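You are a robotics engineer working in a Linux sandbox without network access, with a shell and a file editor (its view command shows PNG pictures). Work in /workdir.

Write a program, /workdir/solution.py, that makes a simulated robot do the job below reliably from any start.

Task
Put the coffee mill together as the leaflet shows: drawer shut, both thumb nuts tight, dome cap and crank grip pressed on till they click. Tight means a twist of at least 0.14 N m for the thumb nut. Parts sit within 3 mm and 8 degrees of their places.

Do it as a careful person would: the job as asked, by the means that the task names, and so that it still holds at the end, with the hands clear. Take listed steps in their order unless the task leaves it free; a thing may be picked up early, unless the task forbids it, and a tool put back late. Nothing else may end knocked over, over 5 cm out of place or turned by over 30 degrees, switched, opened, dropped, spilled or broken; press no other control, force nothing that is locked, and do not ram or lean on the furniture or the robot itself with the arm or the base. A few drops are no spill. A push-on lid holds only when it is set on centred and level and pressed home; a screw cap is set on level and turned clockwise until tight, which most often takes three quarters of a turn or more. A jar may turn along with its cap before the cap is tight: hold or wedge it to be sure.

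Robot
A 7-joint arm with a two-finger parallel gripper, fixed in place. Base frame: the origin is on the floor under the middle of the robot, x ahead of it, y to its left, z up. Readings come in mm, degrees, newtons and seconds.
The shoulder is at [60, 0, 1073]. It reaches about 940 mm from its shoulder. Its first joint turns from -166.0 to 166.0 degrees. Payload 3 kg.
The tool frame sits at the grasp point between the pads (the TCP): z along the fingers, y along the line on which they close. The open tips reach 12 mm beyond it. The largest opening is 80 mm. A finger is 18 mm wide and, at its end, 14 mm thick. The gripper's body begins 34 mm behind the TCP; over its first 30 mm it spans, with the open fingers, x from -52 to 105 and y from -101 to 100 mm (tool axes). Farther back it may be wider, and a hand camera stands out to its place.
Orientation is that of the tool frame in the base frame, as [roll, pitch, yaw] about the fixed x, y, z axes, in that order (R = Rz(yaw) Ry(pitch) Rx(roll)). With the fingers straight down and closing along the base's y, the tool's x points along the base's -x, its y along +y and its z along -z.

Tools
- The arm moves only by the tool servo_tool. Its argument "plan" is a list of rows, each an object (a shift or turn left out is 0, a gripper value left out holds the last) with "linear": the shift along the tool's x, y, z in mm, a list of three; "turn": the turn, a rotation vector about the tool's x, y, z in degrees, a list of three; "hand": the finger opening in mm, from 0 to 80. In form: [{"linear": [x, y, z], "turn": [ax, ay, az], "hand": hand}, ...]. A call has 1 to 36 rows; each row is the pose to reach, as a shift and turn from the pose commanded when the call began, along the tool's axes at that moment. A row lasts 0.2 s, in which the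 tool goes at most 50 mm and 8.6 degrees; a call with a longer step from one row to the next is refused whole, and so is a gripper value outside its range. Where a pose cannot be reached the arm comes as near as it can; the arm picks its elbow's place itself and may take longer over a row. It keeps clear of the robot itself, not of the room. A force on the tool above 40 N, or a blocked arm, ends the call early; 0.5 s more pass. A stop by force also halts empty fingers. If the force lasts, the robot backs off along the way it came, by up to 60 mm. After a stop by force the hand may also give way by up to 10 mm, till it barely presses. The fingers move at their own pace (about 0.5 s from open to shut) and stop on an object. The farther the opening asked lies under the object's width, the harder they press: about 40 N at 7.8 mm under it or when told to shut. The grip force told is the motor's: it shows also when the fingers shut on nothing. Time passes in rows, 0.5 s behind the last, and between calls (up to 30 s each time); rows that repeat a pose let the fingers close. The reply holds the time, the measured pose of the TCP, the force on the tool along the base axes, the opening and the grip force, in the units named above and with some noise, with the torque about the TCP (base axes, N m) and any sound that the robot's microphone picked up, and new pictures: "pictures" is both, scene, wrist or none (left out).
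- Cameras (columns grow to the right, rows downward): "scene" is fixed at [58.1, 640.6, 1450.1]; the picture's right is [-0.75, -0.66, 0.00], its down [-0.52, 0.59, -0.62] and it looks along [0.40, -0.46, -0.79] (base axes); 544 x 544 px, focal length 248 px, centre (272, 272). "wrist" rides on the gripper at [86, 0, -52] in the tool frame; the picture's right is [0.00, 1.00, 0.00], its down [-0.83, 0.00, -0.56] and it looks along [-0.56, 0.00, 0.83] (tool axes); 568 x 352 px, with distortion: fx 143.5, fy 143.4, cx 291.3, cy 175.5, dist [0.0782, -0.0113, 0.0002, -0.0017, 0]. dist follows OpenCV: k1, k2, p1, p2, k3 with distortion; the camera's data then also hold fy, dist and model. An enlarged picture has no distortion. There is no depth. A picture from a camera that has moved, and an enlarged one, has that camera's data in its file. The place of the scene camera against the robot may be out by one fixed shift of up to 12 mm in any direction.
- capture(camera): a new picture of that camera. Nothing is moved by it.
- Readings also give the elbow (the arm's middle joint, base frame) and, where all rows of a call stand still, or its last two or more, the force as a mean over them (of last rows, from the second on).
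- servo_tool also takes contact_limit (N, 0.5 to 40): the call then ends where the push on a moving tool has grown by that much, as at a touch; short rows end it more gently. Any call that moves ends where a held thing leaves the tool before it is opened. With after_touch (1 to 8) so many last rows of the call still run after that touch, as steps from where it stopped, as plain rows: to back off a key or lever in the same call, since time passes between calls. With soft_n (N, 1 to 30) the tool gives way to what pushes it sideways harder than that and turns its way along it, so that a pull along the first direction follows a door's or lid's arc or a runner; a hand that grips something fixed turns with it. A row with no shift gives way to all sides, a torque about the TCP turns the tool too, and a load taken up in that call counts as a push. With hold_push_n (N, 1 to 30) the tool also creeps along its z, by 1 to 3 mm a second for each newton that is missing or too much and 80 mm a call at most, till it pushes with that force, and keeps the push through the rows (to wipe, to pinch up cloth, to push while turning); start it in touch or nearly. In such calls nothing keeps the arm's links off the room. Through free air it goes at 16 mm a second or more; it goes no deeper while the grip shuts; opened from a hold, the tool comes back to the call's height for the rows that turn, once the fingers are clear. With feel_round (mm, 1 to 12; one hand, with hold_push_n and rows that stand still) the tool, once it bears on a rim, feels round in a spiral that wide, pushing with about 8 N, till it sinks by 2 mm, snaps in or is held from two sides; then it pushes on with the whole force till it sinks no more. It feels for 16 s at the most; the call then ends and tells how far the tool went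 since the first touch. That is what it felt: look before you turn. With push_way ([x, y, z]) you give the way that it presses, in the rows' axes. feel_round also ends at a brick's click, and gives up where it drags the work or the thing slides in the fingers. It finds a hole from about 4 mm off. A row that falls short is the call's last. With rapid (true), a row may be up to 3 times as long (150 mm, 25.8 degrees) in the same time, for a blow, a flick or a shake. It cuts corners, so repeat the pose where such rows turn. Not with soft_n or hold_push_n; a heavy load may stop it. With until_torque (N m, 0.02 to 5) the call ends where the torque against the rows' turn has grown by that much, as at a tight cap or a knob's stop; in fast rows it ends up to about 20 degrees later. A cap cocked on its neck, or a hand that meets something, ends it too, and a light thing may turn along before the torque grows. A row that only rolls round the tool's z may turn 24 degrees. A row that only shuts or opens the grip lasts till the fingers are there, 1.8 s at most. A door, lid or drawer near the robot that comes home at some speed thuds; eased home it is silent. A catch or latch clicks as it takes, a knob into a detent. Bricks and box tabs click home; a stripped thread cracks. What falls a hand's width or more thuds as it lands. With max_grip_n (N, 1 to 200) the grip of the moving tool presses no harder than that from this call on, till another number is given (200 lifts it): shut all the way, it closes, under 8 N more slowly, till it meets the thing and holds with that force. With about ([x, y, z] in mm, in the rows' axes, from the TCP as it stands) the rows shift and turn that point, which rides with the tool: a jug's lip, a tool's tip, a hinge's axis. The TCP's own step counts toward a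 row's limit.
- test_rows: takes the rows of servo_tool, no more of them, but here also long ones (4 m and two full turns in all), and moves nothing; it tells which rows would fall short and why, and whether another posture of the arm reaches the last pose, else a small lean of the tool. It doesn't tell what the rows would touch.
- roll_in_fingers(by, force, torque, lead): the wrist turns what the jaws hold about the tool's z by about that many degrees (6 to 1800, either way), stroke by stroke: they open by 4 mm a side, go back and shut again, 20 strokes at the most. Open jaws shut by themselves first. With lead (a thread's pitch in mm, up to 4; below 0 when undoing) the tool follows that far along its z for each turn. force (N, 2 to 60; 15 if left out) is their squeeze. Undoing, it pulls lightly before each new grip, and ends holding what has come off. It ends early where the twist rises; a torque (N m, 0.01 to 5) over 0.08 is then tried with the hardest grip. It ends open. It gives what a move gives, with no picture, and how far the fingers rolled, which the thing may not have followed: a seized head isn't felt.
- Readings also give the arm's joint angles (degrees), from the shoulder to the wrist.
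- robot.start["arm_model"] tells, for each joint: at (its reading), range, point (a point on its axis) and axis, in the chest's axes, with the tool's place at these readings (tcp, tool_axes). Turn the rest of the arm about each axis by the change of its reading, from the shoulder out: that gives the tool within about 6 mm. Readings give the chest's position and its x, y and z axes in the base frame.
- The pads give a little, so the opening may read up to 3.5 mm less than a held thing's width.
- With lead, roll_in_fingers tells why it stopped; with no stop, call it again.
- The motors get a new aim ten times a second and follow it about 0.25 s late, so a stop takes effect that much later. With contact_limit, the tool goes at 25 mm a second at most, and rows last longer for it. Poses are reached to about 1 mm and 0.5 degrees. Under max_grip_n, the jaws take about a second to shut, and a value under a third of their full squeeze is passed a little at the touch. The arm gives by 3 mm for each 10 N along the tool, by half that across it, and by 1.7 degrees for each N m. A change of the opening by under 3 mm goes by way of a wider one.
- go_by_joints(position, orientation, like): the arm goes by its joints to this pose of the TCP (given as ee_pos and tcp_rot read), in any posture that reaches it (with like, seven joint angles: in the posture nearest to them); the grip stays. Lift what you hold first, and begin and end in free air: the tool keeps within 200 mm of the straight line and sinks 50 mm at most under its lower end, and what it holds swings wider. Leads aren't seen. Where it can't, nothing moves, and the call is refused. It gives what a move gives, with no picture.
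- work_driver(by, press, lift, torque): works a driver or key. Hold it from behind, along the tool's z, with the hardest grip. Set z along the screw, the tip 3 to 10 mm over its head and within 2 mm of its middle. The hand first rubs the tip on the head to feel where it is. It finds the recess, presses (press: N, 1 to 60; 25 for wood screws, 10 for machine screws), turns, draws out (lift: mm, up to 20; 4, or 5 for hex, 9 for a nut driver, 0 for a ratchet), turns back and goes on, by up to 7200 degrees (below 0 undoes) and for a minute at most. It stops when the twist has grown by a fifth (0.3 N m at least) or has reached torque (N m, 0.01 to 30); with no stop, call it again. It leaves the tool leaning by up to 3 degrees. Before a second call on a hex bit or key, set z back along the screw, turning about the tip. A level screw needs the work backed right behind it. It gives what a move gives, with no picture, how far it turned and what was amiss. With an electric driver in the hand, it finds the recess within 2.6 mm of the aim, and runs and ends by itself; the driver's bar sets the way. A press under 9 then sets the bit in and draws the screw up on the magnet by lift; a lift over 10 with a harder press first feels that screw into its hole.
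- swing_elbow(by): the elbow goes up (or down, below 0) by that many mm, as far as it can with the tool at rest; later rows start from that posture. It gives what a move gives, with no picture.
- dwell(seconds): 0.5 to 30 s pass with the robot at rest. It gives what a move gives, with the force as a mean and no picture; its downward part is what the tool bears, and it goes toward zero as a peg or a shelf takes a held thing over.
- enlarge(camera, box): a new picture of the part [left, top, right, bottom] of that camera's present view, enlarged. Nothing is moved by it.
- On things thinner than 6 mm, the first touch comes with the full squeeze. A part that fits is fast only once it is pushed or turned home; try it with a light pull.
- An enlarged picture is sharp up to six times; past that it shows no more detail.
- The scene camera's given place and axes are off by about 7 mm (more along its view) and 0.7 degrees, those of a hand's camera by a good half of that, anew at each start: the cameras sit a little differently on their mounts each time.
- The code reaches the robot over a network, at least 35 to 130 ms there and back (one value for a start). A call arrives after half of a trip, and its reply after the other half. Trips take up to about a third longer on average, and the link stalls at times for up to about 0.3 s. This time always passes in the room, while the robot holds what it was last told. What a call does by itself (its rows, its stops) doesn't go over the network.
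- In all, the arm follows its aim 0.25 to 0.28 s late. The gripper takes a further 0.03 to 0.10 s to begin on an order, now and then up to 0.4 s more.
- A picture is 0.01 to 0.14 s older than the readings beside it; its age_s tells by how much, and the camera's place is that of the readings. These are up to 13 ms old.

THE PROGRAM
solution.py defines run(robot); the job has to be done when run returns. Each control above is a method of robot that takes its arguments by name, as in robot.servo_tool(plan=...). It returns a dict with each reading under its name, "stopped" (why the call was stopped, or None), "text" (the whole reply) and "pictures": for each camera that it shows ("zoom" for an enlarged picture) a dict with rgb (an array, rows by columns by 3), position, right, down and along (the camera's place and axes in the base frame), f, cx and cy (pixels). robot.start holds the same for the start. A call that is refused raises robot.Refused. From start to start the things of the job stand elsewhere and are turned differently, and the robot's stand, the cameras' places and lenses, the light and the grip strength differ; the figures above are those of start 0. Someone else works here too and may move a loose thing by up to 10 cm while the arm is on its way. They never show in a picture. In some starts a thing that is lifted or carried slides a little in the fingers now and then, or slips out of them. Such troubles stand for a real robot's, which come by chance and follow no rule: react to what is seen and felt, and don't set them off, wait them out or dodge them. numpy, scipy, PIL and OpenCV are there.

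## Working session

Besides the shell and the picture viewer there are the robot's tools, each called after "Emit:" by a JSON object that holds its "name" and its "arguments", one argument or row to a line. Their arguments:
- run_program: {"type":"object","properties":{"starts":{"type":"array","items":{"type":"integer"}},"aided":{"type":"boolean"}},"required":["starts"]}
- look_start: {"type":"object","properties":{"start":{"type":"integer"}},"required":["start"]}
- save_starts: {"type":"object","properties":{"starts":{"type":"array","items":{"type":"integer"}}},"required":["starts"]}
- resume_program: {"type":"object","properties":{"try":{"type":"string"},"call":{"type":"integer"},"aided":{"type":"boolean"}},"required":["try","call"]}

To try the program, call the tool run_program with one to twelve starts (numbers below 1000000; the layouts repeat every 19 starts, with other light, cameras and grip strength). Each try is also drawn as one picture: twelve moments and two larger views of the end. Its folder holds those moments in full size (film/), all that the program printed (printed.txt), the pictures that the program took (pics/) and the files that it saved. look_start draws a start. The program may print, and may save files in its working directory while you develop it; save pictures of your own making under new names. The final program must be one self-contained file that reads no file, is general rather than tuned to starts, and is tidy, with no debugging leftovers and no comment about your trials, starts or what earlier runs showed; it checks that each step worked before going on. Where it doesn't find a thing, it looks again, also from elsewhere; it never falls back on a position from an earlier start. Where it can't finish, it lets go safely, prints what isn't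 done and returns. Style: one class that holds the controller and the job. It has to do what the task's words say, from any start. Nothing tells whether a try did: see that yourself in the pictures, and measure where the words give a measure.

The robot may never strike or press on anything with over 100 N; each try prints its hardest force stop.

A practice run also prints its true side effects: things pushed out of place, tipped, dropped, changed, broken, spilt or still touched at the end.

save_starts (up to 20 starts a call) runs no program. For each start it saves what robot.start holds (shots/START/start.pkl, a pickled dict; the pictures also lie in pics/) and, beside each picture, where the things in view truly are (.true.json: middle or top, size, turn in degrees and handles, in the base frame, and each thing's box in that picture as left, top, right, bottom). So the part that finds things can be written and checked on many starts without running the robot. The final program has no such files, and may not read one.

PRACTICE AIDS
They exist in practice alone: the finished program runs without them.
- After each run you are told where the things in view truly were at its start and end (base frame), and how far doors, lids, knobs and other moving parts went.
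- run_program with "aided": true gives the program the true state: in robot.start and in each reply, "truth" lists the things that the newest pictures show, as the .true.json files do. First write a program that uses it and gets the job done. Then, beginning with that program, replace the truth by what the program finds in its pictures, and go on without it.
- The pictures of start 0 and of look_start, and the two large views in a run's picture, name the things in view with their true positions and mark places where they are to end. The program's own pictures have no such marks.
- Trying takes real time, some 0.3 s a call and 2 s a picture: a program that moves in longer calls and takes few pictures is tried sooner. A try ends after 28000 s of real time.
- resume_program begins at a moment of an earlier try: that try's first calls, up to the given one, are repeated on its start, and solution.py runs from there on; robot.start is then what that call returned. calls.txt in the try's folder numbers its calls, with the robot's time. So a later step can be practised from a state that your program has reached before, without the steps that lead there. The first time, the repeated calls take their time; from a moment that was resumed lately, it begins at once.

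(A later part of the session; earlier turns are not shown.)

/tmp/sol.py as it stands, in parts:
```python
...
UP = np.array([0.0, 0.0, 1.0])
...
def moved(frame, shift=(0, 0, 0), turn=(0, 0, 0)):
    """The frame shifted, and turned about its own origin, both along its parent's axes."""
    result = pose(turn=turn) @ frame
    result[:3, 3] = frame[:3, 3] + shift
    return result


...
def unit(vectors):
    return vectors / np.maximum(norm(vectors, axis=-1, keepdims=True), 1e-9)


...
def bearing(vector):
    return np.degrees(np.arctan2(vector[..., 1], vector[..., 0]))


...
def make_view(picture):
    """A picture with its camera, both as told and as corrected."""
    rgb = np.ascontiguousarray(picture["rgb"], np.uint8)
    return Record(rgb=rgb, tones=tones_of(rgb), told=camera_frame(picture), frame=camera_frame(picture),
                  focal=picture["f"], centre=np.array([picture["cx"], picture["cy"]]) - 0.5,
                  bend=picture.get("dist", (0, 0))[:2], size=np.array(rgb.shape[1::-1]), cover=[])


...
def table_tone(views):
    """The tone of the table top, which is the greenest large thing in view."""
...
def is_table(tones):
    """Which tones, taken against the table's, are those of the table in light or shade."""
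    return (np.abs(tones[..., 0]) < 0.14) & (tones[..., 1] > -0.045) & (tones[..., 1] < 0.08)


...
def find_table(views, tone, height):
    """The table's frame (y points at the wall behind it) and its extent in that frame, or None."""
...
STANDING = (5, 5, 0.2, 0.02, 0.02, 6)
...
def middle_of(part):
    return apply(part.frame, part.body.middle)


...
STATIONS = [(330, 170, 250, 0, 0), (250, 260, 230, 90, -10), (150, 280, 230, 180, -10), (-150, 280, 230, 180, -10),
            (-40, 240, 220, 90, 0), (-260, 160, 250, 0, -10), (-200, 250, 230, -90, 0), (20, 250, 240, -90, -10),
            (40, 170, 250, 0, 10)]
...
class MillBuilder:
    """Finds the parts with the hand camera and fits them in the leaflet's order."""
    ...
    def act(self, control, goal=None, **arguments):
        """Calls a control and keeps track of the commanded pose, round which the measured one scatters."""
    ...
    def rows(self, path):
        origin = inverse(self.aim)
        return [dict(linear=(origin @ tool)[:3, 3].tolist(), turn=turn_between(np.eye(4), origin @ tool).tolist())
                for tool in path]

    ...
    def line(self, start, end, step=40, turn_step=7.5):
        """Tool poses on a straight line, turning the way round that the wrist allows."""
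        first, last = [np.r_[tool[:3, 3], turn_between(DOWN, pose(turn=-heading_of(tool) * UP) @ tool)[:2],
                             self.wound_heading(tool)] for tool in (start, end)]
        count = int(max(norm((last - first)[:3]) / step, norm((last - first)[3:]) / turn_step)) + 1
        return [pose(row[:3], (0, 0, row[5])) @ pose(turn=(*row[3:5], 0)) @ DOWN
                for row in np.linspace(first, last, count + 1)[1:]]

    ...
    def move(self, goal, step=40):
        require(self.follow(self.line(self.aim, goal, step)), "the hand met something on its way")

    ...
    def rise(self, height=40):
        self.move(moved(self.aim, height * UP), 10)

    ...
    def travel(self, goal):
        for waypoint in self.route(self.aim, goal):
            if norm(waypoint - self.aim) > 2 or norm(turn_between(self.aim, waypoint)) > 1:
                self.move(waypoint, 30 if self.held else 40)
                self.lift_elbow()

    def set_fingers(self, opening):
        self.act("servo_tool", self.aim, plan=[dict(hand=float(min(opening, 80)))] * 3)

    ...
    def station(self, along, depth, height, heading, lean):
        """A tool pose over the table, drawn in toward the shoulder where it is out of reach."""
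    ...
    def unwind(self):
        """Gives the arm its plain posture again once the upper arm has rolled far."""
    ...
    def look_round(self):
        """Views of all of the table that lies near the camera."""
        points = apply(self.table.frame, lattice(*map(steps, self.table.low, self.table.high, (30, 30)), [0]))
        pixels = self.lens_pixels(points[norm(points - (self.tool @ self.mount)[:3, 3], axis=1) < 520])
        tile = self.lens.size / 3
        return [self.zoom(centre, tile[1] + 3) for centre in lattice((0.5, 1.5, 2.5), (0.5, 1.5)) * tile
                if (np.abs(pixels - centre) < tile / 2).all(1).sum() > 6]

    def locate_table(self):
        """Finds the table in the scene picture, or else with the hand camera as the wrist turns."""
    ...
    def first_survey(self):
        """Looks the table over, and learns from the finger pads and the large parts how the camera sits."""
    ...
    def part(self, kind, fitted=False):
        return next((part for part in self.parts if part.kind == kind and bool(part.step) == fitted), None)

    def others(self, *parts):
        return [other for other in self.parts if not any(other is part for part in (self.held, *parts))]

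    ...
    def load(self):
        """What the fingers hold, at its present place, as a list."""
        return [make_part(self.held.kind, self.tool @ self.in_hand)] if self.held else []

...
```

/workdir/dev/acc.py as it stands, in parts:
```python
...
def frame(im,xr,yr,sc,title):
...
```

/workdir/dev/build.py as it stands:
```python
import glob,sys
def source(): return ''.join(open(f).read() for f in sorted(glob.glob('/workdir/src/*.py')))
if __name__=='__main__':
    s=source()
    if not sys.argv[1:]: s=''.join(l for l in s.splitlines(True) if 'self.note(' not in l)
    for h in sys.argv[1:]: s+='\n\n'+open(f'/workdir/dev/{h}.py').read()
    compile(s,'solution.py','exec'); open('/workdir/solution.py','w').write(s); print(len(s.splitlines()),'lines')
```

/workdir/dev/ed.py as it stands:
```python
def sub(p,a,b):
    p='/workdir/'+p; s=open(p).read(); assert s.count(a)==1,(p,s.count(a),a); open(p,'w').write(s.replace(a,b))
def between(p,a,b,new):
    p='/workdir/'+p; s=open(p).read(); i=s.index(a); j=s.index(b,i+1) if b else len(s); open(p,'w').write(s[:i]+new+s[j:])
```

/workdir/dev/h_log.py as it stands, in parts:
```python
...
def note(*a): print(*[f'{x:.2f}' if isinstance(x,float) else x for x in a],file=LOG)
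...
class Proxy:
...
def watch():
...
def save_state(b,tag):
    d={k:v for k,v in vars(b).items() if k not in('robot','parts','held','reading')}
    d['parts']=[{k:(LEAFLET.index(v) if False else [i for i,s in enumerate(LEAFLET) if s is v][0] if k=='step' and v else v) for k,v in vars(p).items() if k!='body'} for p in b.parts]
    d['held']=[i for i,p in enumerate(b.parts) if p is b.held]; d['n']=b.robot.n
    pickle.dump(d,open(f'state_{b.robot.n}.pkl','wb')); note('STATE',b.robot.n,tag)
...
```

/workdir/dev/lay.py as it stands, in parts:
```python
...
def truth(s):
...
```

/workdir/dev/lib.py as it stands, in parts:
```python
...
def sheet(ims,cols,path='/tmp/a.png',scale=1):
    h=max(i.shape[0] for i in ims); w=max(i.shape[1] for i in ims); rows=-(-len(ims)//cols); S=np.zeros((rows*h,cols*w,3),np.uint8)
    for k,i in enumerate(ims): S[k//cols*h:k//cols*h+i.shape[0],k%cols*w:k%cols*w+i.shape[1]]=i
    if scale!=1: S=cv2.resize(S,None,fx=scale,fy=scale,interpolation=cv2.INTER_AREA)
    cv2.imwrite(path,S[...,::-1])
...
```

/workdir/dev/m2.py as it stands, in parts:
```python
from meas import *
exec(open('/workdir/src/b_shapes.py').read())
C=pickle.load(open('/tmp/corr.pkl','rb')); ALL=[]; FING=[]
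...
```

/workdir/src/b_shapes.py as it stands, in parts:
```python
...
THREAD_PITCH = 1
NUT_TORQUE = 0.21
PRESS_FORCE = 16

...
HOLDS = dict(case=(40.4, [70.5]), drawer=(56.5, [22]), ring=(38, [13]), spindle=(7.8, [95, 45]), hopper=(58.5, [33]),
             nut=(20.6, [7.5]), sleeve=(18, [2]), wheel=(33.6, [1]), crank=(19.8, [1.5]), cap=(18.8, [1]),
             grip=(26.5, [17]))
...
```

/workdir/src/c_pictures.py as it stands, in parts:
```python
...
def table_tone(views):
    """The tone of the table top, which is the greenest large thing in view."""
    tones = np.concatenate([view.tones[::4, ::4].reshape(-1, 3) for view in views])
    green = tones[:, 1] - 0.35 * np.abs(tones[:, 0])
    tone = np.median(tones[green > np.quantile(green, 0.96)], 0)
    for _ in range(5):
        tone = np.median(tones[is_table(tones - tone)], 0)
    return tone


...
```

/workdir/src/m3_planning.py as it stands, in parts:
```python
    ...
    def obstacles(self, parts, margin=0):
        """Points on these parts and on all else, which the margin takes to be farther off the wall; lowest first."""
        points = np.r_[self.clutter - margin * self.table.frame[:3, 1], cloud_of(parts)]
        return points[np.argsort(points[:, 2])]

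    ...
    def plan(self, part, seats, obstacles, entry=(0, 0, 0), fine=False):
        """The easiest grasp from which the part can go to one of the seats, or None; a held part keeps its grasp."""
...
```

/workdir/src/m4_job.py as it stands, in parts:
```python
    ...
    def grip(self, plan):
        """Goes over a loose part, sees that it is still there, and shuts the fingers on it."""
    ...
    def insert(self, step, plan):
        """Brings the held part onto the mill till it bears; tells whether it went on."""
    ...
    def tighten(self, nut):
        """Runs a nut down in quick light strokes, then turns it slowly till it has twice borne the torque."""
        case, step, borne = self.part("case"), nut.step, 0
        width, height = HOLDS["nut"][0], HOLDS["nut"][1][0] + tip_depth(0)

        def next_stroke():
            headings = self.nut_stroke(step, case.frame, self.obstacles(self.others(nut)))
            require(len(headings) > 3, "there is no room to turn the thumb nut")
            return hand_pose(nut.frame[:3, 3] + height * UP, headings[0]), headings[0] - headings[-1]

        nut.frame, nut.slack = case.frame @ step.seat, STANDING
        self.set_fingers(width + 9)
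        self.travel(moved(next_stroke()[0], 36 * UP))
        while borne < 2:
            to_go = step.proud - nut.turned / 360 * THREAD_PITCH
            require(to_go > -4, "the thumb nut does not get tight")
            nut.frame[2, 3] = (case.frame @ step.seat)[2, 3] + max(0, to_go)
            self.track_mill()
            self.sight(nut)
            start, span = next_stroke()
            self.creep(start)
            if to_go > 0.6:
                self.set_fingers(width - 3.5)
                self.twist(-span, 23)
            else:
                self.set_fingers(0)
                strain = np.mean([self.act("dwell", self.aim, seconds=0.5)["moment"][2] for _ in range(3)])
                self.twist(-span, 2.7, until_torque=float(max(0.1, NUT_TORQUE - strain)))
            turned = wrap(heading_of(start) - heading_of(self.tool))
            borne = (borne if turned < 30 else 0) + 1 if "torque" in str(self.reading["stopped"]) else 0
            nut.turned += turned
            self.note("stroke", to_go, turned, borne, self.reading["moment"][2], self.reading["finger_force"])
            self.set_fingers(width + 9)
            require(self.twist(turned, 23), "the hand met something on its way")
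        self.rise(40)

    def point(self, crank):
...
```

Emit:
{"name": "run_program", "arguments": {
  "starts": [30,27],
  "aided": true
}}

```text
start 30: the program ran to its end; ended at 861 s after 565 calls; force stops 0; side effects: none; picture: runs/030_start30/film.png
truly, at the start (base frame, mm): coffee mill case middle [437.0, 341.0, 787.0], turned -77.0 degrees; burr ring middle [466.0, 568.0, 750.0], turned 100.0 degrees; mill spindle middle [403.0, 509.0, 807.0], turned -45.0 degrees; bean hopper middle [623.0, 276.0, 769.0], turned -42.0 degrees; spindle sleeve middle [271.0, 414.0, 746.0], turned -128.0 degrees; setting wheel middle [379.0, 673.0, 744.0], turned -86.0 degrees; mill crank middle [557.0, 125.0, 750.0], turned 18.0 degrees; mill drawer middle [150.0, 567.0, 758.0], turned -17.0 degrees; thumb nut middle [525.0, 27.0, 749.0], turned -56.0 degrees; thumb nut middle [637.0, 76.0, 749.0], turned -5.0 degrees; dome cap middle [334.0, 535.0, 762.0], turned -60.0 degrees; crank grip middle [262.0, 353.0, 759.0], turned -89.0 degrees
truly, at the end (base frame, mm): coffee mill case middle [442.0, 339.0, 787.0], turned -85.0 degrees; burr ring middle [442.0, 340.0, 818.0], turned 76.0 degrees; mill spindle middle [442.0, 339.0, 861.0], turned -69.0 degrees; bean hopper middle [442.0, 339.0, 849.0], turned 94.0 degrees; spindle sleeve middle [271.0, 414.0, 746.0], turned -128.0 degrees; setting wheel middle [379.0, 673.0, 744.0], turned -86.0 degrees; mill crank middle [557.0, 125.0, 750.0], turned 18.0 degrees; mill drawer middle [414.0, 337.0, 774.0], turned -85.0 degrees; thumb nut middle [525.0, 27.0, 749.0], turned -56.0 degrees; thumb nut middle [491.0, 297.0, 833.0], turned -19.0 degrees; dome cap middle [334.0, 535.0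, 762.0], turned -60.0 degrees; crank grip middle [262.0, 353.0, 759.0], turned -89.0 degrees; leaflet middle [714.0, 391.0, 888.0], turned -43.0 degrees; parts block middle [343.0, 527.0, 747.0], turned -45.0 degrees; light switch rocker middle [838.0, 343.0, 1193.0], turned to 7.0 degrees (shut -7.0, open 7.0)
truly, parts that move: light switch rocker turns from -7 (shut) to 7 (open) degrees: 7 at the start, 7 to 7 on the way, 7 at the end

start 27: the program ran to its end; ended at 1137 s after 809 calls; force stops 0; side effects: none; picture: runs/030_start27/film.png
truly, at the start (base frame, mm): coffee mill case middle [446.0, 292.0, 787.0], turned 129.0 degrees; burr ring middle [340.0, 665.0, 750.0], turned -85.0 degrees; mill spindle middle [478.0, 552.0, 807.0], turned -44.0 degrees; bean hopper middle [632.0, 180.0, 769.0], turned -22.0 degrees; spindle sleeve middle [237.0, 502.0, 746.0], turned -74.0 degrees; setting wheel middle [140.0, 594.0, 744.0], turned 68.0 degrees; mill crank middle [583.0, 344.0, 750.0], turned -53.0 degrees; mill drawer middle [275.0, 385.0, 758.0], turned 49.0 degrees; thumb nut middle [501.0, 136.0, 749.0], turned -126.0 degrees; thumb nut middle [408.0, 153.0, 749.0], turned 93.0 degrees; dome cap middle [497.0, 592.0, 748.0], turned 160.0 degrees; crank grip middle [308.0, 459.0, 759.0], turned -122.0 degrees
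truly, at the end (base frame, mm): coffee mill case middle [382.0, 310.0, 787.0], turned 90.0 degrees; burr ring middle [383.0, 311.0, 818.0], turned -99.0 degrees; mill spindle middle [382.0, 311.0, 861.0], turned -59.0 degrees; bean hopper middle [382.0, 312.0, 849.0], turned 90.0 degrees; spindle sleeve middle [237.0, 502.0, 746.0], turned -74.0 degrees; setting wheel middle [140.0, 594.0, 744.0], turned 68.0 degrees; mill crank middle [583.0, 344.0, 750.0], turned -53.0 degrees; thumb nut middle [336.0, 357.0, 833.0], turned -147.0 degrees; thumb nut middle [408.0, 153.0, 749.0], turned 93.0 degrees; dome cap middle [497.0, 592.0, 748.0], turned 160.0 degrees; crank grip middle [308.0, 459.0, 759.0], turned -122.0 degrees; parts block middle [418.0, 569.0, 747.0], turned -44.0 degrees; leaflet middle [712.0, 394.0, 888.0], turned -45.0 degrees; spoon pot middle [28.0, 587.0, 782.0], turned -45.0 degrees
truly, parts that move: light switch rocker turns from -7 (shut) to 7 (open) degrees: 7 at the start, 7 to 7 on the way, 7 at the end
Fitting the drawer: the drawer is not where it was.
```

```bash
cd /workdir; grep -h EXP runs/030_*/log.txt | cut -c1-470
```

```text
EXP free 0.03:25(0.03) 0.05:25(-0.04) 0.07:25(0.00) 0.1:25(-0.07)
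EXP free fast 0.04:24(-0.02) 0.08:24(0.02)
EXP run in 0.12:81*(-0.07) 0.14:5*(-0.03)
EXP 2.70 0.14:0*(-0.02) 0.17:3*(-0.03) 0.2:4*(0.06) 0.23:88(-0.03) 0.26:88(0.00) 0.3:88(0.00) 
EXP 6 0.14:8*(-0.03) 0.17:8*(0.09) 0.2:9*(0.04) 0.23:10*(0.11) 0.26:88(0.10) 0.3:88(0.02) 
EXP 12 0.14:10*(0.14) 0.17:12*(0.13) 0.2:88(0.00) 0.23:88(0.02) 0.26:88(-0.10) 0.3:88(-0.03) 
EXP 23 0.14:19*(0.09) 0.17:16*(0.13) 0.2:88(0.06) 0.23:88(-0.02) 0.26:88(0.03) 0.3:88(0.09) 
EXP static [ 0.03  0.    0.04  0.11  0.15  0.17  0.15  0.16  0.16  0.12  0.07  0.07  0.06 -0.01 -0.09  0.    0.16  0.22  0.16  0.19  0.08  0.16  0.05  0.08  0.06  0.03  0.01  0.03  0.08  0.12]
EXP roll 0.15 clock: 1103.7 | ee_pos: [337.5, 355.8, 843.2] | tcp_rot: [179.6, 0.3, 136.6] | ft_force: [0.0, 0.0, 0.1] | mean force: [-0.04, -0.02, -0.03] | moment: [0.02, 0.01, -0.03] | opening: 32.9 | finger_force: 0.0 | joint angles: [109.2, 17.4, -52.2, 145.6, 31.0, 26.5, 73.4] | elbow: [72.6, 155.7, 1358.6] | chest position: [0.0, 0.0, 1072.8] | chest axes: [[1.0, 0.0, 0.0], [0.0, 1.0, 0.0], [0.0, 0.0, 1.0]] | fingers rolled: 10.0 | strokes: 2 | stopped
EXP roll 0.20 clock: 1117.4 | ee_pos: [337.5, 356.0, 843.3] | tcp_rot: [179.8, 0.1, 106.0] | ft_force: [0.3, 0.5, -0.8] | mean force: [-0.4, 0.23, -0.27] | moment: [0.03, 0.02, 0.01] | opening: 31.9 | finger_force: 0.1 | joint angles: [99.3, 14.3, -43.6, 146.0, 22.9, 25.2, 109.8] | elbow: [97.2, 140.0, 1365.4] | chest position: [0.0, 0.0, 1072.8] | chest axes: [[1.0, 0.0, 0.0], [0.0, 1.0, 0.0], [0.0, 0.0, 1.0]] | fingers rolled: 30.0 | strokes: 2
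EXP roll 0.30 clock: 1129.3 | ee_pos: [336.9, 355.6, 843.2] | tcp_rot: [179.9, 0.2, 121.1] | ft_force: [-0.4, -0.1, 0.0] | mean force: [-0.34, -0.03, -0.13] | moment: [-0.01, 0.01, -0.01] | opening: 32.5 | finger_force: 0.1 | joint angles: [87.8, 12.0, -33.1, 146.5, 15.5, 24.2, 100.0] | elbow: [110.0, 130.4, 1368.0] | chest position: [0.0, 0.0, 1072.8] | chest axes: [[1.0, 0.0, 0.0], [0.0, 1.0, 0.0], [0.0, 0.0, 1.0]] | fingers rolled: 30.0 | strokes: 1
EXP free 0.03:25(0.01) 0.05:25(0.02) 0.07:25(-0.03) 0.1:25(0.00)
EXP free fast 0.04:24(0.01) 0.08:24(-0.07)
EXP run in 0.12:51*(-0.05) 0.14:22*(-0.07)
EXP 2.70 0.14:1*(-0.06) 0.17:25*(-0.03) 0.2:30*(-0.03) 0.23:88(-0.03) 0.26:88(-0.03) 0.3:88(-0.03) 
EXP 6 0.14:3*(-0.06) 0.17:4*(0.02) 0.2:4*(0.08) 0.23:38*(0.04) 0.26:88(-0.02) 0.3:88(-0.02) 
EXP 12 0.14:5*(0.10) 0.17:6*(0.07) 0.2:7*(0.09) 0.23:88(0.02) 0.26:88(0.04) 0.3:88(0.00) 
EXP 23 0.14:13*(0.12) 0.17:15*(0.12) 0.2:88(-0.05) 0.23:88(0.05) 0.26:88(-0.02) 0.3:88(0.03) 
EXP static [0.06 0.02 0.01 0.11 0.13 0.11 0.07 0.1  0.17 0.02 0.06 0.01 0.04 0.04 0.   0.04 0.11 0.19 0.13 0.12 0.17 0.11 0.12 0.11 0.12 0.02 0.03 0.01 0.07 0.1 ]
EXP roll 0.15 clock: 841.9 | ee_pos: [491.3, 299.5, 842.9] | tcp_rot: [179.6, -0.6, -33.8] | ft_force: [-0.8, 0.5, 0.5] | mean force: [-0.14, -0.18, 0.1] | moment: [-0.06, 0.03, -0.03] | opening: 32.8 | finger_force: 0.1 | joint angles: [9.7, 20.6, 23.8, 131.8, -17.6, 30.6, -98.7] | elbow: [235.3, 62.7, 1339.9] | chest position: [-0.0, -0.1, 1073.0] | chest axes: [[1.0, 0.0, 0.0], [0.0, 1.0, 0.0], [0.0, 0.0, 1.0]] | fingers rolled: 13.0 | strokes: 2 | stoppe
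EXP roll 0.20 clock: 847.4 | ee_pos: [491.7, 300.3, 842.8] | tcp_rot: [-179.8, -0.7, -63.8] | ft_force: [-0.2, 0.7, 0.3] | mean force: [0.37, 0.54, 0.27] | moment: [0.01, -0.01, -0.02] | opening: 31.9 | finger_force: 0.1 | joint angles: [12.7, 20.2, 21.0, 132.0, -15.9, 30.0, -69.9] | elbow: [227.4, 68.5, 1343.0] | chest position: [-0.0, -0.1, 1073.0] | chest axes: [[1.0, 0.0, 0.0], [0.0, 1.0, 0.0], [0.0, 0.0, 1.0]] | fingers rolled: 30.0 | strokes: 1
EXP roll 0.30 clock: 853.2 | ee_pos: [493.1, 299.6, 842.8] | tcp_rot: [-179.9, -0.6, -93.6] | ft_force: [1.6, -2.4, 0.0] | mean force: [1.45, -2.59, 0.33] | moment: [0.08, 0.02, 0.07] | opening: 31.3 | finger_force: 0.1 | joint angles: [17.6, 19.8, 16.2, 131.7, -11.8, 30.1, -43.2] | elbow: [227.7, 75.9, 1344.1] | chest position: [-0.0, -0.2, 1073.0] | chest axes: [[1.0, 0.0, 0.0], [0.0, 1.0, 0.0001], [0.0, -0.0001, 1.0]] | fingers rolled: 30.0 | strokes: 1
```

```bash
cd /workdir && export OMP_NUM_THREADS=1 OPENBLAS_NUM_THREADS=1 && cat > /tmp/e3.py <<'E'
import sys; sys.path.insert(0,'/workdir/dev')
from ed import *
m1,m2,m3,m4=[f'src/{n}.py' for n in ('m1_motion','m2_seeing','m3_planning','m4_job')]
sub('src/b_shapes.py','NUT_TORQUE = 0.21\n','NUT_TORQUE, LEAST_NUT_TORQUE = 0.21, 0.17\n')
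sub(m4,'''till it has twice borne the torque."""
        case, step, borne = self.part("case"), nut.step, 0
''','''till it has twice borne the torque.

        Where the fingers slip first, less is asked, but still more than makes the nut tight."""
        case, step, torque, borne = self.part("case"), nut.step, NUT_TORQUE, 0
''')
sub(m4,'''        nut.frame, nut.slack = case.frame @ step.seat, STANDING
''','''        nut.frame, nut.slack = case.frame @ step.seat, STANDING
        nut.turned = min(nut.turned, 360 * step.proud / THREAD_PITCH)
''')
sub(m4,'for _ in range(3)])','for _ in range(6)])')
sub(m4,'max(0.1, NUT_TORQUE - strain)','max(0.1, torque - strain)')
sub(m4,'''            borne = (borne if turned < 30 else 0) + 1 if "torque" in str(self.reading["stopped"]) else 0
            nut.turned += turned
''','''            nut.turned += turned
            if "torque" in str(self.reading["stopped"]):
                borne = 2 if borne and turned < 36 else 1
            elif borne or to_go < -0.2:
                torque = max(torque - 0.02, LEAST_NUT_TORQUE)
''')
E
python3 /tmp/e3.py; cat > dev/h_drop.py <<'E'
def run(robot):
    watch(); b=MillBuilder(Proxy(robot)); rng=np.random.default_rng(int(abs(robot.start['ee_pos'][0])*10))
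    b.locate_table(); b.first_survey(); save_state(b,'before')
    for p in sorted(b.parts,key=lambda p:['hopper','crank','cap','nut','grip','wheel','sleeve','ring','spindle','case','block','drawer'].index(p.kind))[:-3]:
        try:
            pl=b.plan(p,[p.frame],b.obstacles(b.others(p)),fine=False)
            if not pl: continue
            b.grip(pl); b.move(moved(b.aim,25*UP),5); h=rng.choice([3,30,70,120]); way=unit((b.part('case').frame-p.frame)[:3,3]*(1,1,0))*(60 if h>100 and p.kind!='hopper' else 0)
            b.move(moved(b.aim,h*UP)); path=b.line(b.aim,moved(b.aim,way),30); rows=b.rows(path+path[-1:]*2)
            for r in rows: r['hand']=min(80,HOLDS[p.kind][0]+5)
            b.held=None; b.act('servo_tool',plan=rows); note('DROP',p.kind,h+25,middle_of(p)); b.rise(40)
        except Exception as e: note('TROUBLE',p.kind,repr(e)); b.held=None; b.set_fingers(80); b.rise(60)
    views=[]; b.set_fingers(80); b.unwind(); T=[]
    for st in STATIONS: b.travel(b.station(*st)); views+=b.look_round(); b.robot.capture(camera='wrist'); T+=b.robot.truth
    pickle.dump([{**{k:x for k,x in vars(v).items() if k!='tones'},'rgb':cv2.imencode('.png',v.rgb)[1],'cover':[(o.kind,o.frame) for o in v.cover]} for v in views],open('views_0.pkl','wb')); pickle.dump(T,open('truth.pkl','wb'))
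E
python3 dev/build.py h_log h_drop; df -h /workdir | tail -1
```

```text
1860 lines
/dev/vda        252G  8.5G   73G  11% /
```

Emit:
{"name": "run_program", "arguments": {
  "starts": [39,42,43,45,47,51],
  "aided": true
}}

```text
start 39: the program ran to its end; ended at 318 s after 279 calls; force stops 0; side effects: none; picture: runs/031_start39/film.png
truly, at the start (base frame, mm): coffee mill case middle [540.0, 352.0, 787.0], turned -39.0 degrees; burr ring middle [322.0, 628.0, 750.0], turned -69.0 degrees; mill spindle middle [515.0, 523.0, 807.0], turned -39.0 degrees; bean hopper middle [638.0, 194.0, 769.0], turned 125.0 degrees; spindle sleeve middle [369.0, 210.0, 746.0], turned 156.0 degrees; setting wheel middle [440.0, 543.0, 758.0], turned -60.0 degrees; mill crank middle [436.0, 197.0, 750.0], turned -120.0 degrees; mill drawer middle [226.0, 360.0, 758.0], turned 37.0 degrees; thumb nut middle [360.0, 286.0, 749.0], turned 33.0 degrees; thumb nut middle [372.0, 433.0, 749.0], turned -163.0 degrees; dome cap middle [424.0, 279.0, 748.0], turned 30.0 degrees; crank grip middle [312.0, 375.0, 759.0], turned 22.0 degrees; leaflet middle [748.0, 359.0, 888.0], turned -45.0 degrees
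truly, at the end (base frame, mm): coffee mill case middle [540.0, 352.0, 787.0], turned -39.0 degrees; burr ring middle [324.0, 628.0, 750.0], turned -69.0 degrees; mill spindle middle [515.0, 523.0, 807.0], turned -39.0 degrees; bean hopper middle [638.0, 194.0, 769.0], turned 125.0 degrees; spindle sleeve middle [369.0, 210.0, 746.0], turned 156.0 degrees; setting wheel middle [439.0, 542.0, 758.0], turned -60.0 degrees; mill crank middle [436.0, 198.0, 750.0], turned -120.0 degrees; mill drawer middle [226.0, 360.0, 758.0], turned 37.0 degrees; thumb nut middle [359.0, 286.0, 749.0], turned 33.0 degrees; thumb nut middle [379.0, 431.0, 749.0], turned -163.0 degrees; dome cap middle [424.0, 279.0, 748.0], turned 30.0 degrees; crank grip middle [241.0, 432.0, 752.0], turned -138.0 degrees; parts block middle [453.0, 534.0, 747.0], turned -39.0 degrees; leaflet middle [748.0, 359.0, 888.0], turned -45.0 degrees
truly, parts that move: light switch rocker turns from -7 (shut) to 7 (open) degrees: 7 at the start, 7 to 7 on the way, 7 at the end

start 42: the program ran to its end; ended at 317 s after 284 calls; force stops 0; side effects: none; picture: runs/031_start42/film.png
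truly, at the start (base frame, mm): coffee mill case middle [648.0, 374.0, 787.0], turned -48.0 degrees; burr ring middle [395.0, 592.0, 750.0], turned 77.0 degrees; mill spindle middle [571.0, 482.0, 807.0], turned -36.0 degrees; bean hopper middle [794.0, 233.0, 769.0], turned -117.0 degrees; spindle sleeve middle [342.0, 349.0, 746.0], turned -106.0 degrees; setting wheel middle [538.0, 431.0, 758.0], turned -102.0 degrees; mill crank middle [557.0, 156.0, 750.0], turned 105.0 degrees; mill drawer middle [460.0, 302.0, 758.0], turned -61.0 degrees; thumb nut middle [595.0, 258.0, 749.0], turned 30.0 degrees; thumb nut middle [609.0, 93.0, 749.0], turned 12.0 degrees; dome cap middle [517.0, 537.0, 762.0], turned -141.0 degrees; crank grip middle [332.0, 543.0, 759.0], turned -160.0 degrees; spoon pot middle [205.0, 552.0, 782.0], turned -45.0 degrees; cup peg middle [244.0, 647.0, 787.0], turned -45.0 degrees; parts block middle [509.0, 490.0, 747.0], turned -36.0 degrees
truly, at the end (base frame, mm): coffee mill case middle [648.0, 374.0, 787.0], turned -48.0 degrees; burr ring middle [395.0, 592.0, 750.0], turned 77.0 degrees; mill spindle middle [597.0, 440.0, 801.0], turned -27.0 degrees; bean hopper middle [794.0, 233.0, 769.0], turned -117.0 degrees; spindle sleeve middle [343.0, 349.0, 746.0], turned -106.0 degrees; setting wheel middle [544.0, 429.0, 758.0], turned -102.0 degrees; mill crank middle [557.0, 155.0, 750.0], turned 105.0 degrees; mill drawer middle [460.0, 302.0, 758.0], turned -61.0 degrees; thumb nut middle [601.0, 270.0, 749.0], turned 31.0 degrees; thumb nut middle [617.0, 149.0, 749.0], turned 12.0 degrees; dome cap middle [519.0, 538.0, 762.0], turned -142.0 degrees; crank grip middle [356.0, 557.0, 752.0], turned 175.0 degrees; parts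 block middle [509.0, 490.0, 747.0], turned -36.0 degrees; leaflet middle [882.0, 362.0, 888.0], turned -43.0 degrees; spoon pot middle [205.0, 552.0, 782.0], turned -45.0 degrees; cup peg middle [244.0, 647.0, 787.0], turned -45.0 degrees

start 43: the program crashed; ended at 17 s after 21 calls; force stops 0; side effects: none; picture: runs/031_start43/film.png
truly, at the start (base frame, mm): coffee mill case middle [612.0, 333.0, 787.0], turned 39.0 degrees; burr ring middle [493.0, 260.0, 750.0], turned 168.0 degrees; mill spindle middle [471.0, 517.0, 807.0], turned -34.0 degrees; bean hopper middle [715.0, 175.0, 769.0], turned -131.0 degrees; spindle sleeve middle [553.0, 613.0, 746.0], turned 103.0 degrees; setting wheel middle [239.0, 464.0, 744.0], turned -105.0 degrees; mill crank middle [544.0, 160.0, 750.0], turned 152.0 degrees; mill drawer middle [316.0, 316.0, 758.0], turned -4.0 degrees; thumb nut middle [500.0, 410.0, 749.0], turned -163.0 degrees; thumb nut middle [402.0, 275.0, 749.0], turned 104.0 degrees; dome cap middle [222.0, 522.0, 748.0], turned -101.0 degrees; crank grip middle [195.0, 427.0, 759.0], turned 180.0 degrees; parts block middle [408.0, 524.0, 747.0], turned -34.0 degrees; spoon pot middle [99.0, 587.0, 782.0], turned -45.0 degrees; cup peg middle [180.0, 725.0, 787.0], turned -45.0 degrees
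truly, at the end (base frame, mm): coffee mill case middle [612.0, 333.0, 787.0], turned 39.0 degrees; burr ring middle [493.0, 260.0, 750.0], turned 168.0 degrees; mill spindle middle [471.0, 517.0, 807.0], turned -34.0 degrees; bean hopper middle [715.0, 175.0, 769.0], turned -131.0 degrees; setting wheel middle [239.0, 464.0, 744.0], turned -105.0 degrees; mill crank middle [544.0, 160.0, 750.0], turned 152.0 degrees; thumb nut middle [402.0, 275.0, 749.0], turned 104.0 degrees; dome cap middle [222.0, 522.0, 748.0], turned -101.0 degrees; crank grip middle [195.0, 427.0, 759.0], turned 180.0 degrees
Traceback (most recent call last):
  File "solution.py", line 1848, in run
    b.locate_table(); b.first_survey(); save_state(b,'before')
                      ~~~~~~~~~~~~~~^^
  File "solution.py", line 1048, in first_survey
    self.move(self.station(*station))
    ~~~~~~~~~^^^^^^^^^^^^^^^^^^^^^^^^
  File "solution.py", line 940, in move
    require(self.follow(self.line(self.aim, goal, step)), "the hand met something on its way")
            ~~~~~~~~~~~^^^^^^^^^^^^^^^^^^^^^^^^^^^^^^^^^
  File "solution.py", line 936, in follow
    raise RuntimeError("the arm fell short")
RuntimeError: the arm fell short

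start 45: the program ran to its end; ended at 294 s after 267 calls; force stops 0; side effects: none; picture: runs/031_start45/film.png
truly, at the start (base frame, mm): coffee mill case middle [215.0, 618.0, 787.0], turned -117.0 degrees; burr ring middle [-222.0, 638.0, 750.0], turned 91.0 degrees; mill spindle middle [58.0, 675.0, 807.0], turned -2.0 degrees; bean hopper middle [400.0, 579.0, 769.0], turned 99.0 degrees; spindle sleeve middle [-99.0, 762.0, 746.0], turned 138.0 degrees; setting wheel middle [102.0, 403.0, 744.0], turned -138.0 degrees; mill crank middle [227.0, 435.0, 750.0], turned 145.0 degrees; mill drawer middle [42.0, 505.0, 758.0], turned -159.0 degrees; thumb nut middle [380.0, 402.0, 749.0], turned 145.0 degrees; thumb nut middle [385.0, 688.0, 749.0], turned -43.0 degrees; dome cap middle [-8.0, 717.0, 748.0], turned -107.0 degrees; crank grip middle [-89.0, 538.0, 759.0], turned -133.0 degrees; parts block middle [2.0, 647.0, 747.0], turned -2.0 degrees
truly, at the end (base frame, mm): coffee mill case middle [215.0, 618.0, 787.0], turned -117.0 degrees; burr ring middle [-222.0, 638.0, 750.0], turned 91.0 degrees; mill spindle middle [58.0, 675.0, 807.0], turned -2.0 degrees; bean hopper middle [401.0, 579.0, 769.0], turned 99.0 degrees; spindle sleeve middle [-92.0, 757.0, 746.0], turned 139.0 degrees; setting wheel middle [101.0, 403.0, 744.0], turned -138.0 degrees; mill crank middle [227.0, 436.0, 750.0], turned 144.0 degrees; mill drawer middle [42.0, 505.0, 758.0], turned -159.0 degrees; thumb nut middle [379.0, 402.0, 749.0], turned 145.0 degrees; thumb nut middle [385.0, 689.0, 749.0], turned -43.0 degrees; dome cap middle [-8.0, 717.0, 748.0], turned -107.0 degrees; crank grip middle [-84.0, 516.0, 752.0], turned -160.0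 degrees; parts block middle [2.0, 647.0, 747.0], turned -2.0 degrees; leaflet middle [275.0, 782.0, 888.0], turned 0.0 degrees

start 47: the program ran to its end; ended at 318 s after 272 calls; force stops 0; side effects: none; picture: runs/031_start47/film.png
truly, at the start (base frame, mm): coffee mill case middle [516.0, 429.0, 787.0], turned -61.0 degrees; burr ring middle [264.0, 534.0, 750.0], turned 137.0 degrees; mill spindle middle [482.0, 606.0, 807.0], turned -35.0 degrees; bean hopper middle [644.0, 290.0, 769.0], turned 81.0 degrees; spindle sleeve middle [186.0, 497.0, 746.0], turned 96.0 degrees; setting wheel middle [264.0, 666.0, 744.0], turned 135.0 degrees; mill crank middle [444.0, 290.0, 750.0], turned 49.0 degrees; mill drawer middle [306.0, 407.0, 758.0], turned -123.0 degrees; thumb nut middle [558.0, 209.0, 749.0], turned -50.0 degrees; thumb nut middle [411.0, 340.0, 749.0], turned 173.0 degrees; dome cap middle [321.0, 592.0, 748.0], turned 82.0 degrees; crank grip middle [347.0, 525.0, 759.0], turned -66.0 degrees; parts block middle [420.0, 613.0, 747.0], turned -35.0 degrees
truly, at the end (base frame, mm): coffee mill case middle [516.0, 429.0, 787.0], turned -61.0 degrees; burr ring middle [264.0, 534.0, 750.0], turned 137.0 degrees; mill spindle middle [482.0, 606.0, 807.0], turned -35.0 degrees; bean hopper middle [644.0, 290.0, 769.0], turned 81.0 degrees; spindle sleeve middle [186.0, 498.0, 746.0], turned 96.0 degrees; setting wheel middle [270.0, 657.0, 744.0], turned 134.0 degrees; mill crank middle [443.0, 290.0, 750.0], turned 49.0 degrees; mill drawer middle [306.0, 407.0, 758.0], turned -123.0 degrees; thumb nut middle [558.0, 208.0, 749.0], turned -50.0 degrees; thumb nut middle [411.0, 340.0, 749.0], turned 173.0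 degrees; dome cap middle [324.0, 588.0, 748.0], turned 82.0 degrees; crank grip middle [349.0, 523.0, 759.0], turned -66.0 degrees; leaflet middle [758.0, 482.0, 888.0], turned -45.0 degrees; parts block middle [420.0, 613.0, 747.0], turned -35.0 degrees
truly, parts that move: light switch rocker turns from -7 (shut) to 7 (open) degrees: 7 at the start, 7 to 7 on the way, 7 at the end

start 51: the program ran to its end; ended at 324 s after 277 calls; force stops 0; side effects: none; picture: runs/031_start51/film.png
truly, at the start (base frame, mm): coffee mill case middle [479.0, 488.0, 787.0], turned 141.0 degrees; burr ring middle [263.0, 737.0, 750.0], turned -64.0 degrees; mill spindle middle [399.0, 584.0, 807.0], turned -50.0 degrees; bean hopper middle [676.0, 289.0, 769.0], turned 168.0 degrees; spindle sleeve middle [422.0, 699.0, 746.0], turned -41.0 degrees; setting wheel middle [347.0, 779.0, 744.0], turned 166.0 degrees; mill crank middle [515.0, 244.0, 750.0], turned -66.0 degrees; mill drawer middle [279.0, 430.0, 758.0], turned 153.0 degrees; thumb nut middle [488.0, 334.0, 749.0], turned 86.0 degrees; thumb nut middle [451.0, 365.0, 749.0], turned -129.0 degrees; dome cap middle [155.0, 617.0, 748.0], turned -4.0 degrees; crank grip middle [177.0, 546.0, 759.0], turned -103.0 degrees; spoon pot middle [28.0, 658.0, 782.0], turned -45.0 degrees; parts block middle [340.0, 607.0, 747.0], turned -50.0 degrees
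truly, at the end (base frame, mm): coffee mill case middle [479.0, 488.0, 787.0], turned 141.0 degrees; burr ring middle [263.0, 735.0, 750.0], turned -64.0 degrees; mill spindle middle [398.0, 584.0, 807.0], turned -53.0 degrees; bean hopper middle [675.0, 290.0, 769.0], turned 170.0 degrees; spindle sleeve middle [442.0, 734.0, 746.0], turned -15.0 degrees; setting wheel middle [346.0, 778.0, 744.0], turned 166.0 degrees; mill crank middle [516.0, 246.0, 750.0], turned -65.0 degrees; mill drawer middle [279.0, 430.0, 758.0], turned 153.0 degrees; thumb nut middle [486.0, 337.0, 749.0], turned 86.0 degrees; thumb nut middle [453.0, 364.0, 749.0], turned -129.0 degrees; dome cap middle [157.0, 614.0, 748.0], turned -4.0 degrees; crank grip middle [177.0, 546.0, 759.0], turned -102.0 degrees; leaflet middle [712.0, 472.0, 888.0], turned -45.0 degrees; parts block middle [340.0, 607.0, 747.0], turned -50.0 degrees; light switch rocker middle [838.0, 414.0, 1193.0], turned to 7.0 degrees (shut -7.0, open 7.0)
truly, parts that move: light switch rocker turns from -7 (shut) to 7 (open) degrees: 7 at the start, 7 to 7 on the way, 7 at the end
```

```bash
cd /workdir; cut -c1-200 runs/031_start43/log.txt; grep -h TROUBLE runs/031*/log.txt; python3 - <<'E'
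import pickle,glob
for d in sorted(glob.glob('/workdir/runs/031*/truth.pkl')):
    print(d[14:25],{(t['name'],t['tilt'],tuple(t['centre'])) for t in pickle.load(open(d,'rb')) if t.get('tilt',0)>3 and t['name']!='leaflet'})
E
for f in runs/029*/log.txt; do head -14 $f | grep -oE "q .*" | awk '{printf "%s,%s,%s,%s ", $2,$3,$4,$8}'; echo; done
```

```text
  1 dwell 0 {'seconds': 0.5} 1.10 [338.7, 433.5, 1090.9] F [0.0, 0.7, -0.5] M 0.01 o 80.00 q 57 -6 0 123 0 63 57  
  4 servo_tool 21  6.60 [204.4, -315.3, 990.0] F [-0.1, -0.4, -0.1] M 0.00 o 80.00 q 8 -78 -67 154 -64 89 49  
  10 servo_tool 15  11.00 [219.8, -192.9, 969.7] F [-0.1, 1.1, 0.1] M -0.02 o 80.00 q 13 -85 -59 170 -64 98 -35  
  17 servo_tool 3  13.50 [219.7, -193.1, 969.7] F [0.1, -0.1, -0.1] M 0.03 o 0.10 q 13 -85 -59 170 -64 98 -35  
  19 servo_tool 3  15.30 [219.7, -193.1, 969.7] F [-0.1, -0.1, 0.0] M -0.01 o 80.10 q 13 -85 -59 170 -64 98 -35  
  20 servo_tool 14  16.30 [213.4, -183.7, 969.1] F [0.5, -0.3, 0.3] M 0.00 o 80.10 q 10 -88 -57 174 -65 99 -46  
  21 servo_tool 2  17.30 [219.9, -194.6, 969.3] F [-0.5, 0.8, -0.1] M -0.01 o 80.10 q 10 -80 -57 171 -62 94 -37  
TROUBLE ring RuntimeError("something is in the hand's way")
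031_start39 {('crank grip', 79, (241.0, 432.0, 752.0))}
031_start42 {('crank grip', 80, (356.0, 557.0, 752.0)), ('mill spindle', 43, (597.0, 440.0, 801.0))}
031_start45 {('crank grip', 79, (-84.0, 516.0, 752.0))}
031_start47 set()
031_start51 {('spindle sleeve', 180, (442.0, 734.0, 746.0))}
-11,-24,-11,-18 7,16,6,2 8,27,19,-75 8,27,19,-75 8,27,19,-75 -6,25,41,-165 14,28,49,-160 17,18,34,-81 41,18,34,7 48,22,17,95 31,15,11,82 27,-2,14,0 
64,-21,1,64 36,25,-24,-8 33,34,-8,-85 33,34,-8,-85 33,34,-8,-85 21,28,13,-174 38,29,22,-171 44,23,5,-89 66,22,4,1 72,29,-13,85 57,25,-19,76 53,6,-12,-1 
41,-9,1,42 24,18,-11,-3 24,28,2,-81 24,28,2,-81 24,28,2,-81 9,22,24,-172 28,25,32,-168 32,18,18,-85 54,17,19,4 61,23,2,91 44,18,-3,80 40,0,1,0 
4,-11,-11,-5 13,16,-1,0 14,26,13,-77 14,26,13,-77 14,26,13,-77 -1,23,35,-167 19,25,42,-164 23,17,27,-83 46,17,28,6 52,21,13,93 35,15,7,81 31,-2,10,0 
59,-46,-31,45 66,19,-58,-14 59,22,-38,-91 59,22,-38,-91 59,22,-38,-91 47,13,-17,-184 64,12,-5,-182 69,8,-20,-92 84,8,-10,-1 87,15,-23,85 76,9,-36,75 73,-11,-34,7 
66,-34,1,66 34,42,-23,-8 35,41,-9,-87 35,41,-9,-87 35,41,-9,-87 24,35,12,-175 40,36,19,-172 47,40,1,-90 70,40,-5,-1 75,43,-22,82 57,43,-24,76 56,21,-16,-6 
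29,-20,2,30 19,20,-6,-1 19,30,9,-79 19,30,9,-79 19,30,9,-79 6,25,29,-169 24,28,39,-164 28,21,23,-83 51,20,23,5 59,25,5,91 42,18,-1,81 37,2,4,0 
23,-12,2,25 40,16,19,4 43,29,31,-72 43,29,31,-72 43,29,31,-72 29,29,52,-159 50,33,59,-156 51,20,45,-77 77,19,43,10 85,22,25,97 66,15,21,84 60,-3,25,-1 
-14,-32,-1,-14 -2,10,12,2 1,20,24,-74 1,20,24,-74 1,20,24,-74 -12,17,44,-168 7,20,53,-163 10,10,39,-84 32,11,44,6 38,15,28,96 21,8,19,81 23,-10,17,-4 
20,-41,-8,16 21,11,-12,-2 21,18,2,-80 21,18,2,-80 21,18,2,-80 12,13,18,-176 28,15,32,-171 29,9,19,-87 47,9,27,3 53,14,12,92 37,8,3,79 37,-9,2,-1 
```

```bash
cd /workdir && export OMP_NUM_THREADS=1 OPENBLAS_NUM_THREADS=1 && ls runs/031_start43/pics | head -5; ls shots; python3 - <<'E'
import sys; sys.path.insert(0,'/workdir/dev')
from lib import *
f=sorted(glob.glob('/workdir/runs/031_start43/pics/*scene.png'))[-1]; j=json.load(open(f[:-3]+'json')); j['rgb']=cv2.imread(f)[...,::-1]; v=make_view(j); t=table_tone([v]); print(t,j['position'])
m=v.rgb.copy(); m[is_table(v.tones-t)]=(255,0,255); sheet([v.rgb,m],2); print(find_table([v],t,740))
E
```

```text
000_scene.json
000_scene.png
000_wrist.json
000_wrist.png
002_wrist.json
0
1
10
1007
11
12
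13
14
15
16
17
18
19
2
20
26
3
4
5
500010
6
7
8
9
[ 0.18 -0.    5.1 ] [225.5, -637.1, 1451.6]
namespace(frame=array([[  0.68,   0.73,   0.  ,   0.  ],
       [ -0.73,   0.68,  -0.  ,   0.  ],
       [ -0.  ,   0.  ,   1.  , 740.  ],
       [  0.  ,   0.  ,   0.  ,   1.  ]]), low=array([-600.  , -231.48]), high=array([ 750.  , 1185.48]))
```

View /tmp/a.png

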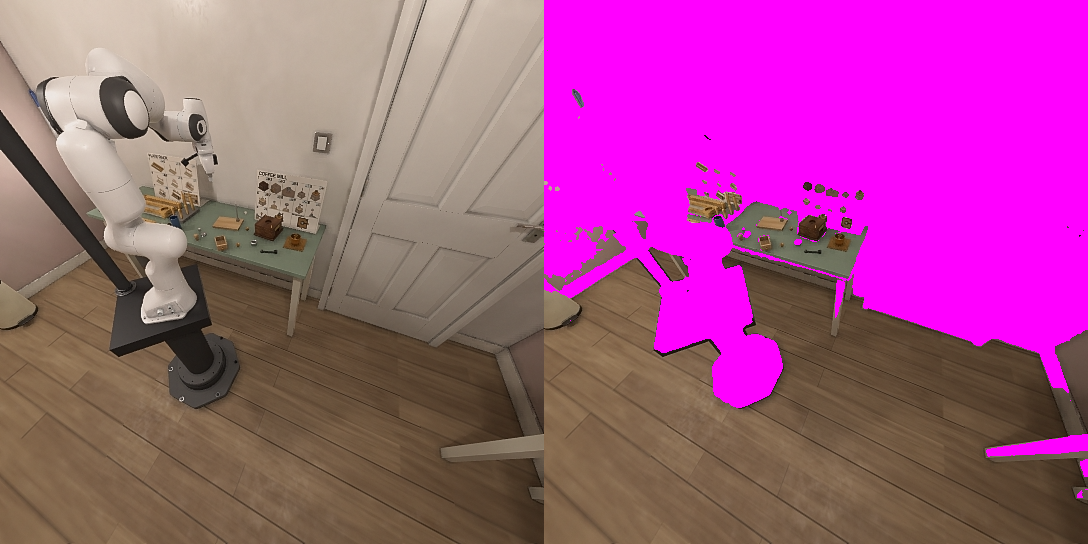

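Emit:
{"name": "save_starts", "arguments": {
  "starts": [2000,2001,2002,2003,2004,2005,2006,2007,2008,2009,2010,2011,2012,2013,2014,2015,2016,2017,2018,43]
}}

```text
shots/2000: start.pkl, pics/000_scene.true.json, pics/000_wrist.true.json
shots/2001: start.pkl, pics/000_scene.true.json, pics/000_wrist.true.json
shots/2002: start.pkl, pics/000_scene.true.json, pics/000_wrist.true.json
shots/2003: start.pkl, pics/000_scene.true.json, pics/000_wrist.true.json
shots/2004: start.pkl, pics/000_scene.true.json, pics/000_wrist.true.json
shots/2005: start.pkl, pics/000_scene.true.json, pics/000_wrist.true.json
shots/2006: start.pkl, pics/000_scene.true.json, pics/000_wrist.true.json
shots/2007: start.pkl, pics/000_scene.true.json, pics/000_wrist.true.json
shots/2008: start.pkl, pics/000_scene.true.json, pics/000_wrist.true.json
shots/2009: start.pkl, pics/000_scene.true.json, pics/000_wrist.true.json
shots/2010: start.pkl, pics/000_scene.true.json, pics/000_wrist.true.json
shots/2011: start.pkl, pics/000_scene.true.json, pics/000_wrist.true.json
shots/2012: start.pkl, pics/000_scene.true.json, pics/000_wrist.true.json
shots/2013: start.pkl, pics/000_scene.true.json, pics/000_wrist.true.json
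shots/2014: start.pkl, pics/000_scene.true.json, pics/000_wrist.true.json
shots/2015: start.pkl, pics/000_scene.true.json, pics/000_wrist.true.json
shots/2016: start.pkl, pics/000_scene.true.json, pics/000_wrist.true.json
shots/2017: start.pkl, pics/000_scene.true.json, pics/000_wrist.true.json
shots/2018: start.pkl, pics/000_scene.true.json, pics/000_wrist.true.json
shots/43: start.pkl, pics/000_scene.true.json, pics/000_wrist.true.json
```

```bash
cd /workdir && export OMP_NUM_THREADS=1 OPENBLAS_NUM_THREADS=1 && sed -i 's/np.quantile(green, 0.96)/np.quantile(green, 0.992)/' src/c_pictures.py && cat > dev/tb.py <<'E'
import sys,os; sys.path.insert(0,'/workdir/dev')
from lib import *
ims=[]
for s in sorted(map(int,os.listdir('/workdir/shots')),key=lambda s:(s%19,s)):
    st=pickle.load(open(f'/workdir/shots/{s}/start.pkl','rb')); v=make_view(st['pictures']['scene']); t=table_tone([v]); T=find_table([v],t,740)
    print(s%19,s,f'{is_table(v.tones-t).mean():.3f}',*([round(bearing(T.frame[:3,1])),*T.low.round().astype(int),*T.high.round().astype(int)] if T else ['NONE']),end=' | ')
E
python3 dev/tb.py
```

```text
0 0 0.130 45 -526 403 496 891 | 0 19 0.125 45 -543 395 501 891 | 0 1007 0.138 45 -600 395 501 878 | 0 2014 0.140 44 -431 384 481 868 | 1 1 0.148 44 -498 325 524 823 | 1 20 0.044 43 -498 325 501 826 | 1 2015 0.136 45 -547 365 509 857 | 2 2 0.107 46 -600 359 656 860 | 2 2016 0.148 45 -461 337 590 836 | 3 3 0.163 44 -334 538 540 1021 | 3 2017 0.177 44 -371 551 526 1048 | 4 4 0.112 45 -600 455 601 951 | 4 2018 0.134 46 -375 434 617 933 | 5 5 0.157 45 -518 420 526 916 | 5 43 0.017 43 -390 370 498 869 | 5 2000 0.174 45 -399 395 513 891 | 6 6 0.150 45 -395 453 616 960 | 6 2001 0.131 45 -383 441 607 933 | 6 500010 0.132 45 -458 445 607 942 | 7 7 0.105 88 -472 352 497 853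 | 7 26 0.108 90 -600 348 492 852 | 7 2002 0.104 90 -600 348 504 846 | 8 8 0.100 45 -600 361 484 861 | 8 2003 0.164 44 -600 332 448 836 | 9 9 0.172 45 -600 445 479 938 | 9 2004 0.187 45 -600 453 447 933 | 10 10 0.046 45 -600 324 574 829 | 10 2005 0.153 44 -413 356 528 843 | 11 11 0.149 45 -584 362 461 849 | 11 2006 0.116 44 -600 337 459 835 | 12 12 0.020 42 -460 318 447 838 | 12 2007 0.152 44 -600 342 453 837 | 13 13 0.151 44 -600 379 372 866 | 13 2008 0.193 44 -600 388 387 879 | 14 14 0.154 46 -373 473 626 971 | 14 2009 0.137 44 -410 448 585 938 | 15 15 0.162 44 -517 361 540 857 | 15 2010 0.122 45 -550 352 546 841 | 16 16 0.153 45 -322 395 602 899 | 16 2011 0.174 45 -395 399 598 891 | 17 17 0.124 45 -600 445 481 933 | 17 2012 0.027 43 -434 420 486 948 | 18 18 0.160 45 -420 407 465 887 | 18 2013 0.167 44 -600 400 434 889 | 
```

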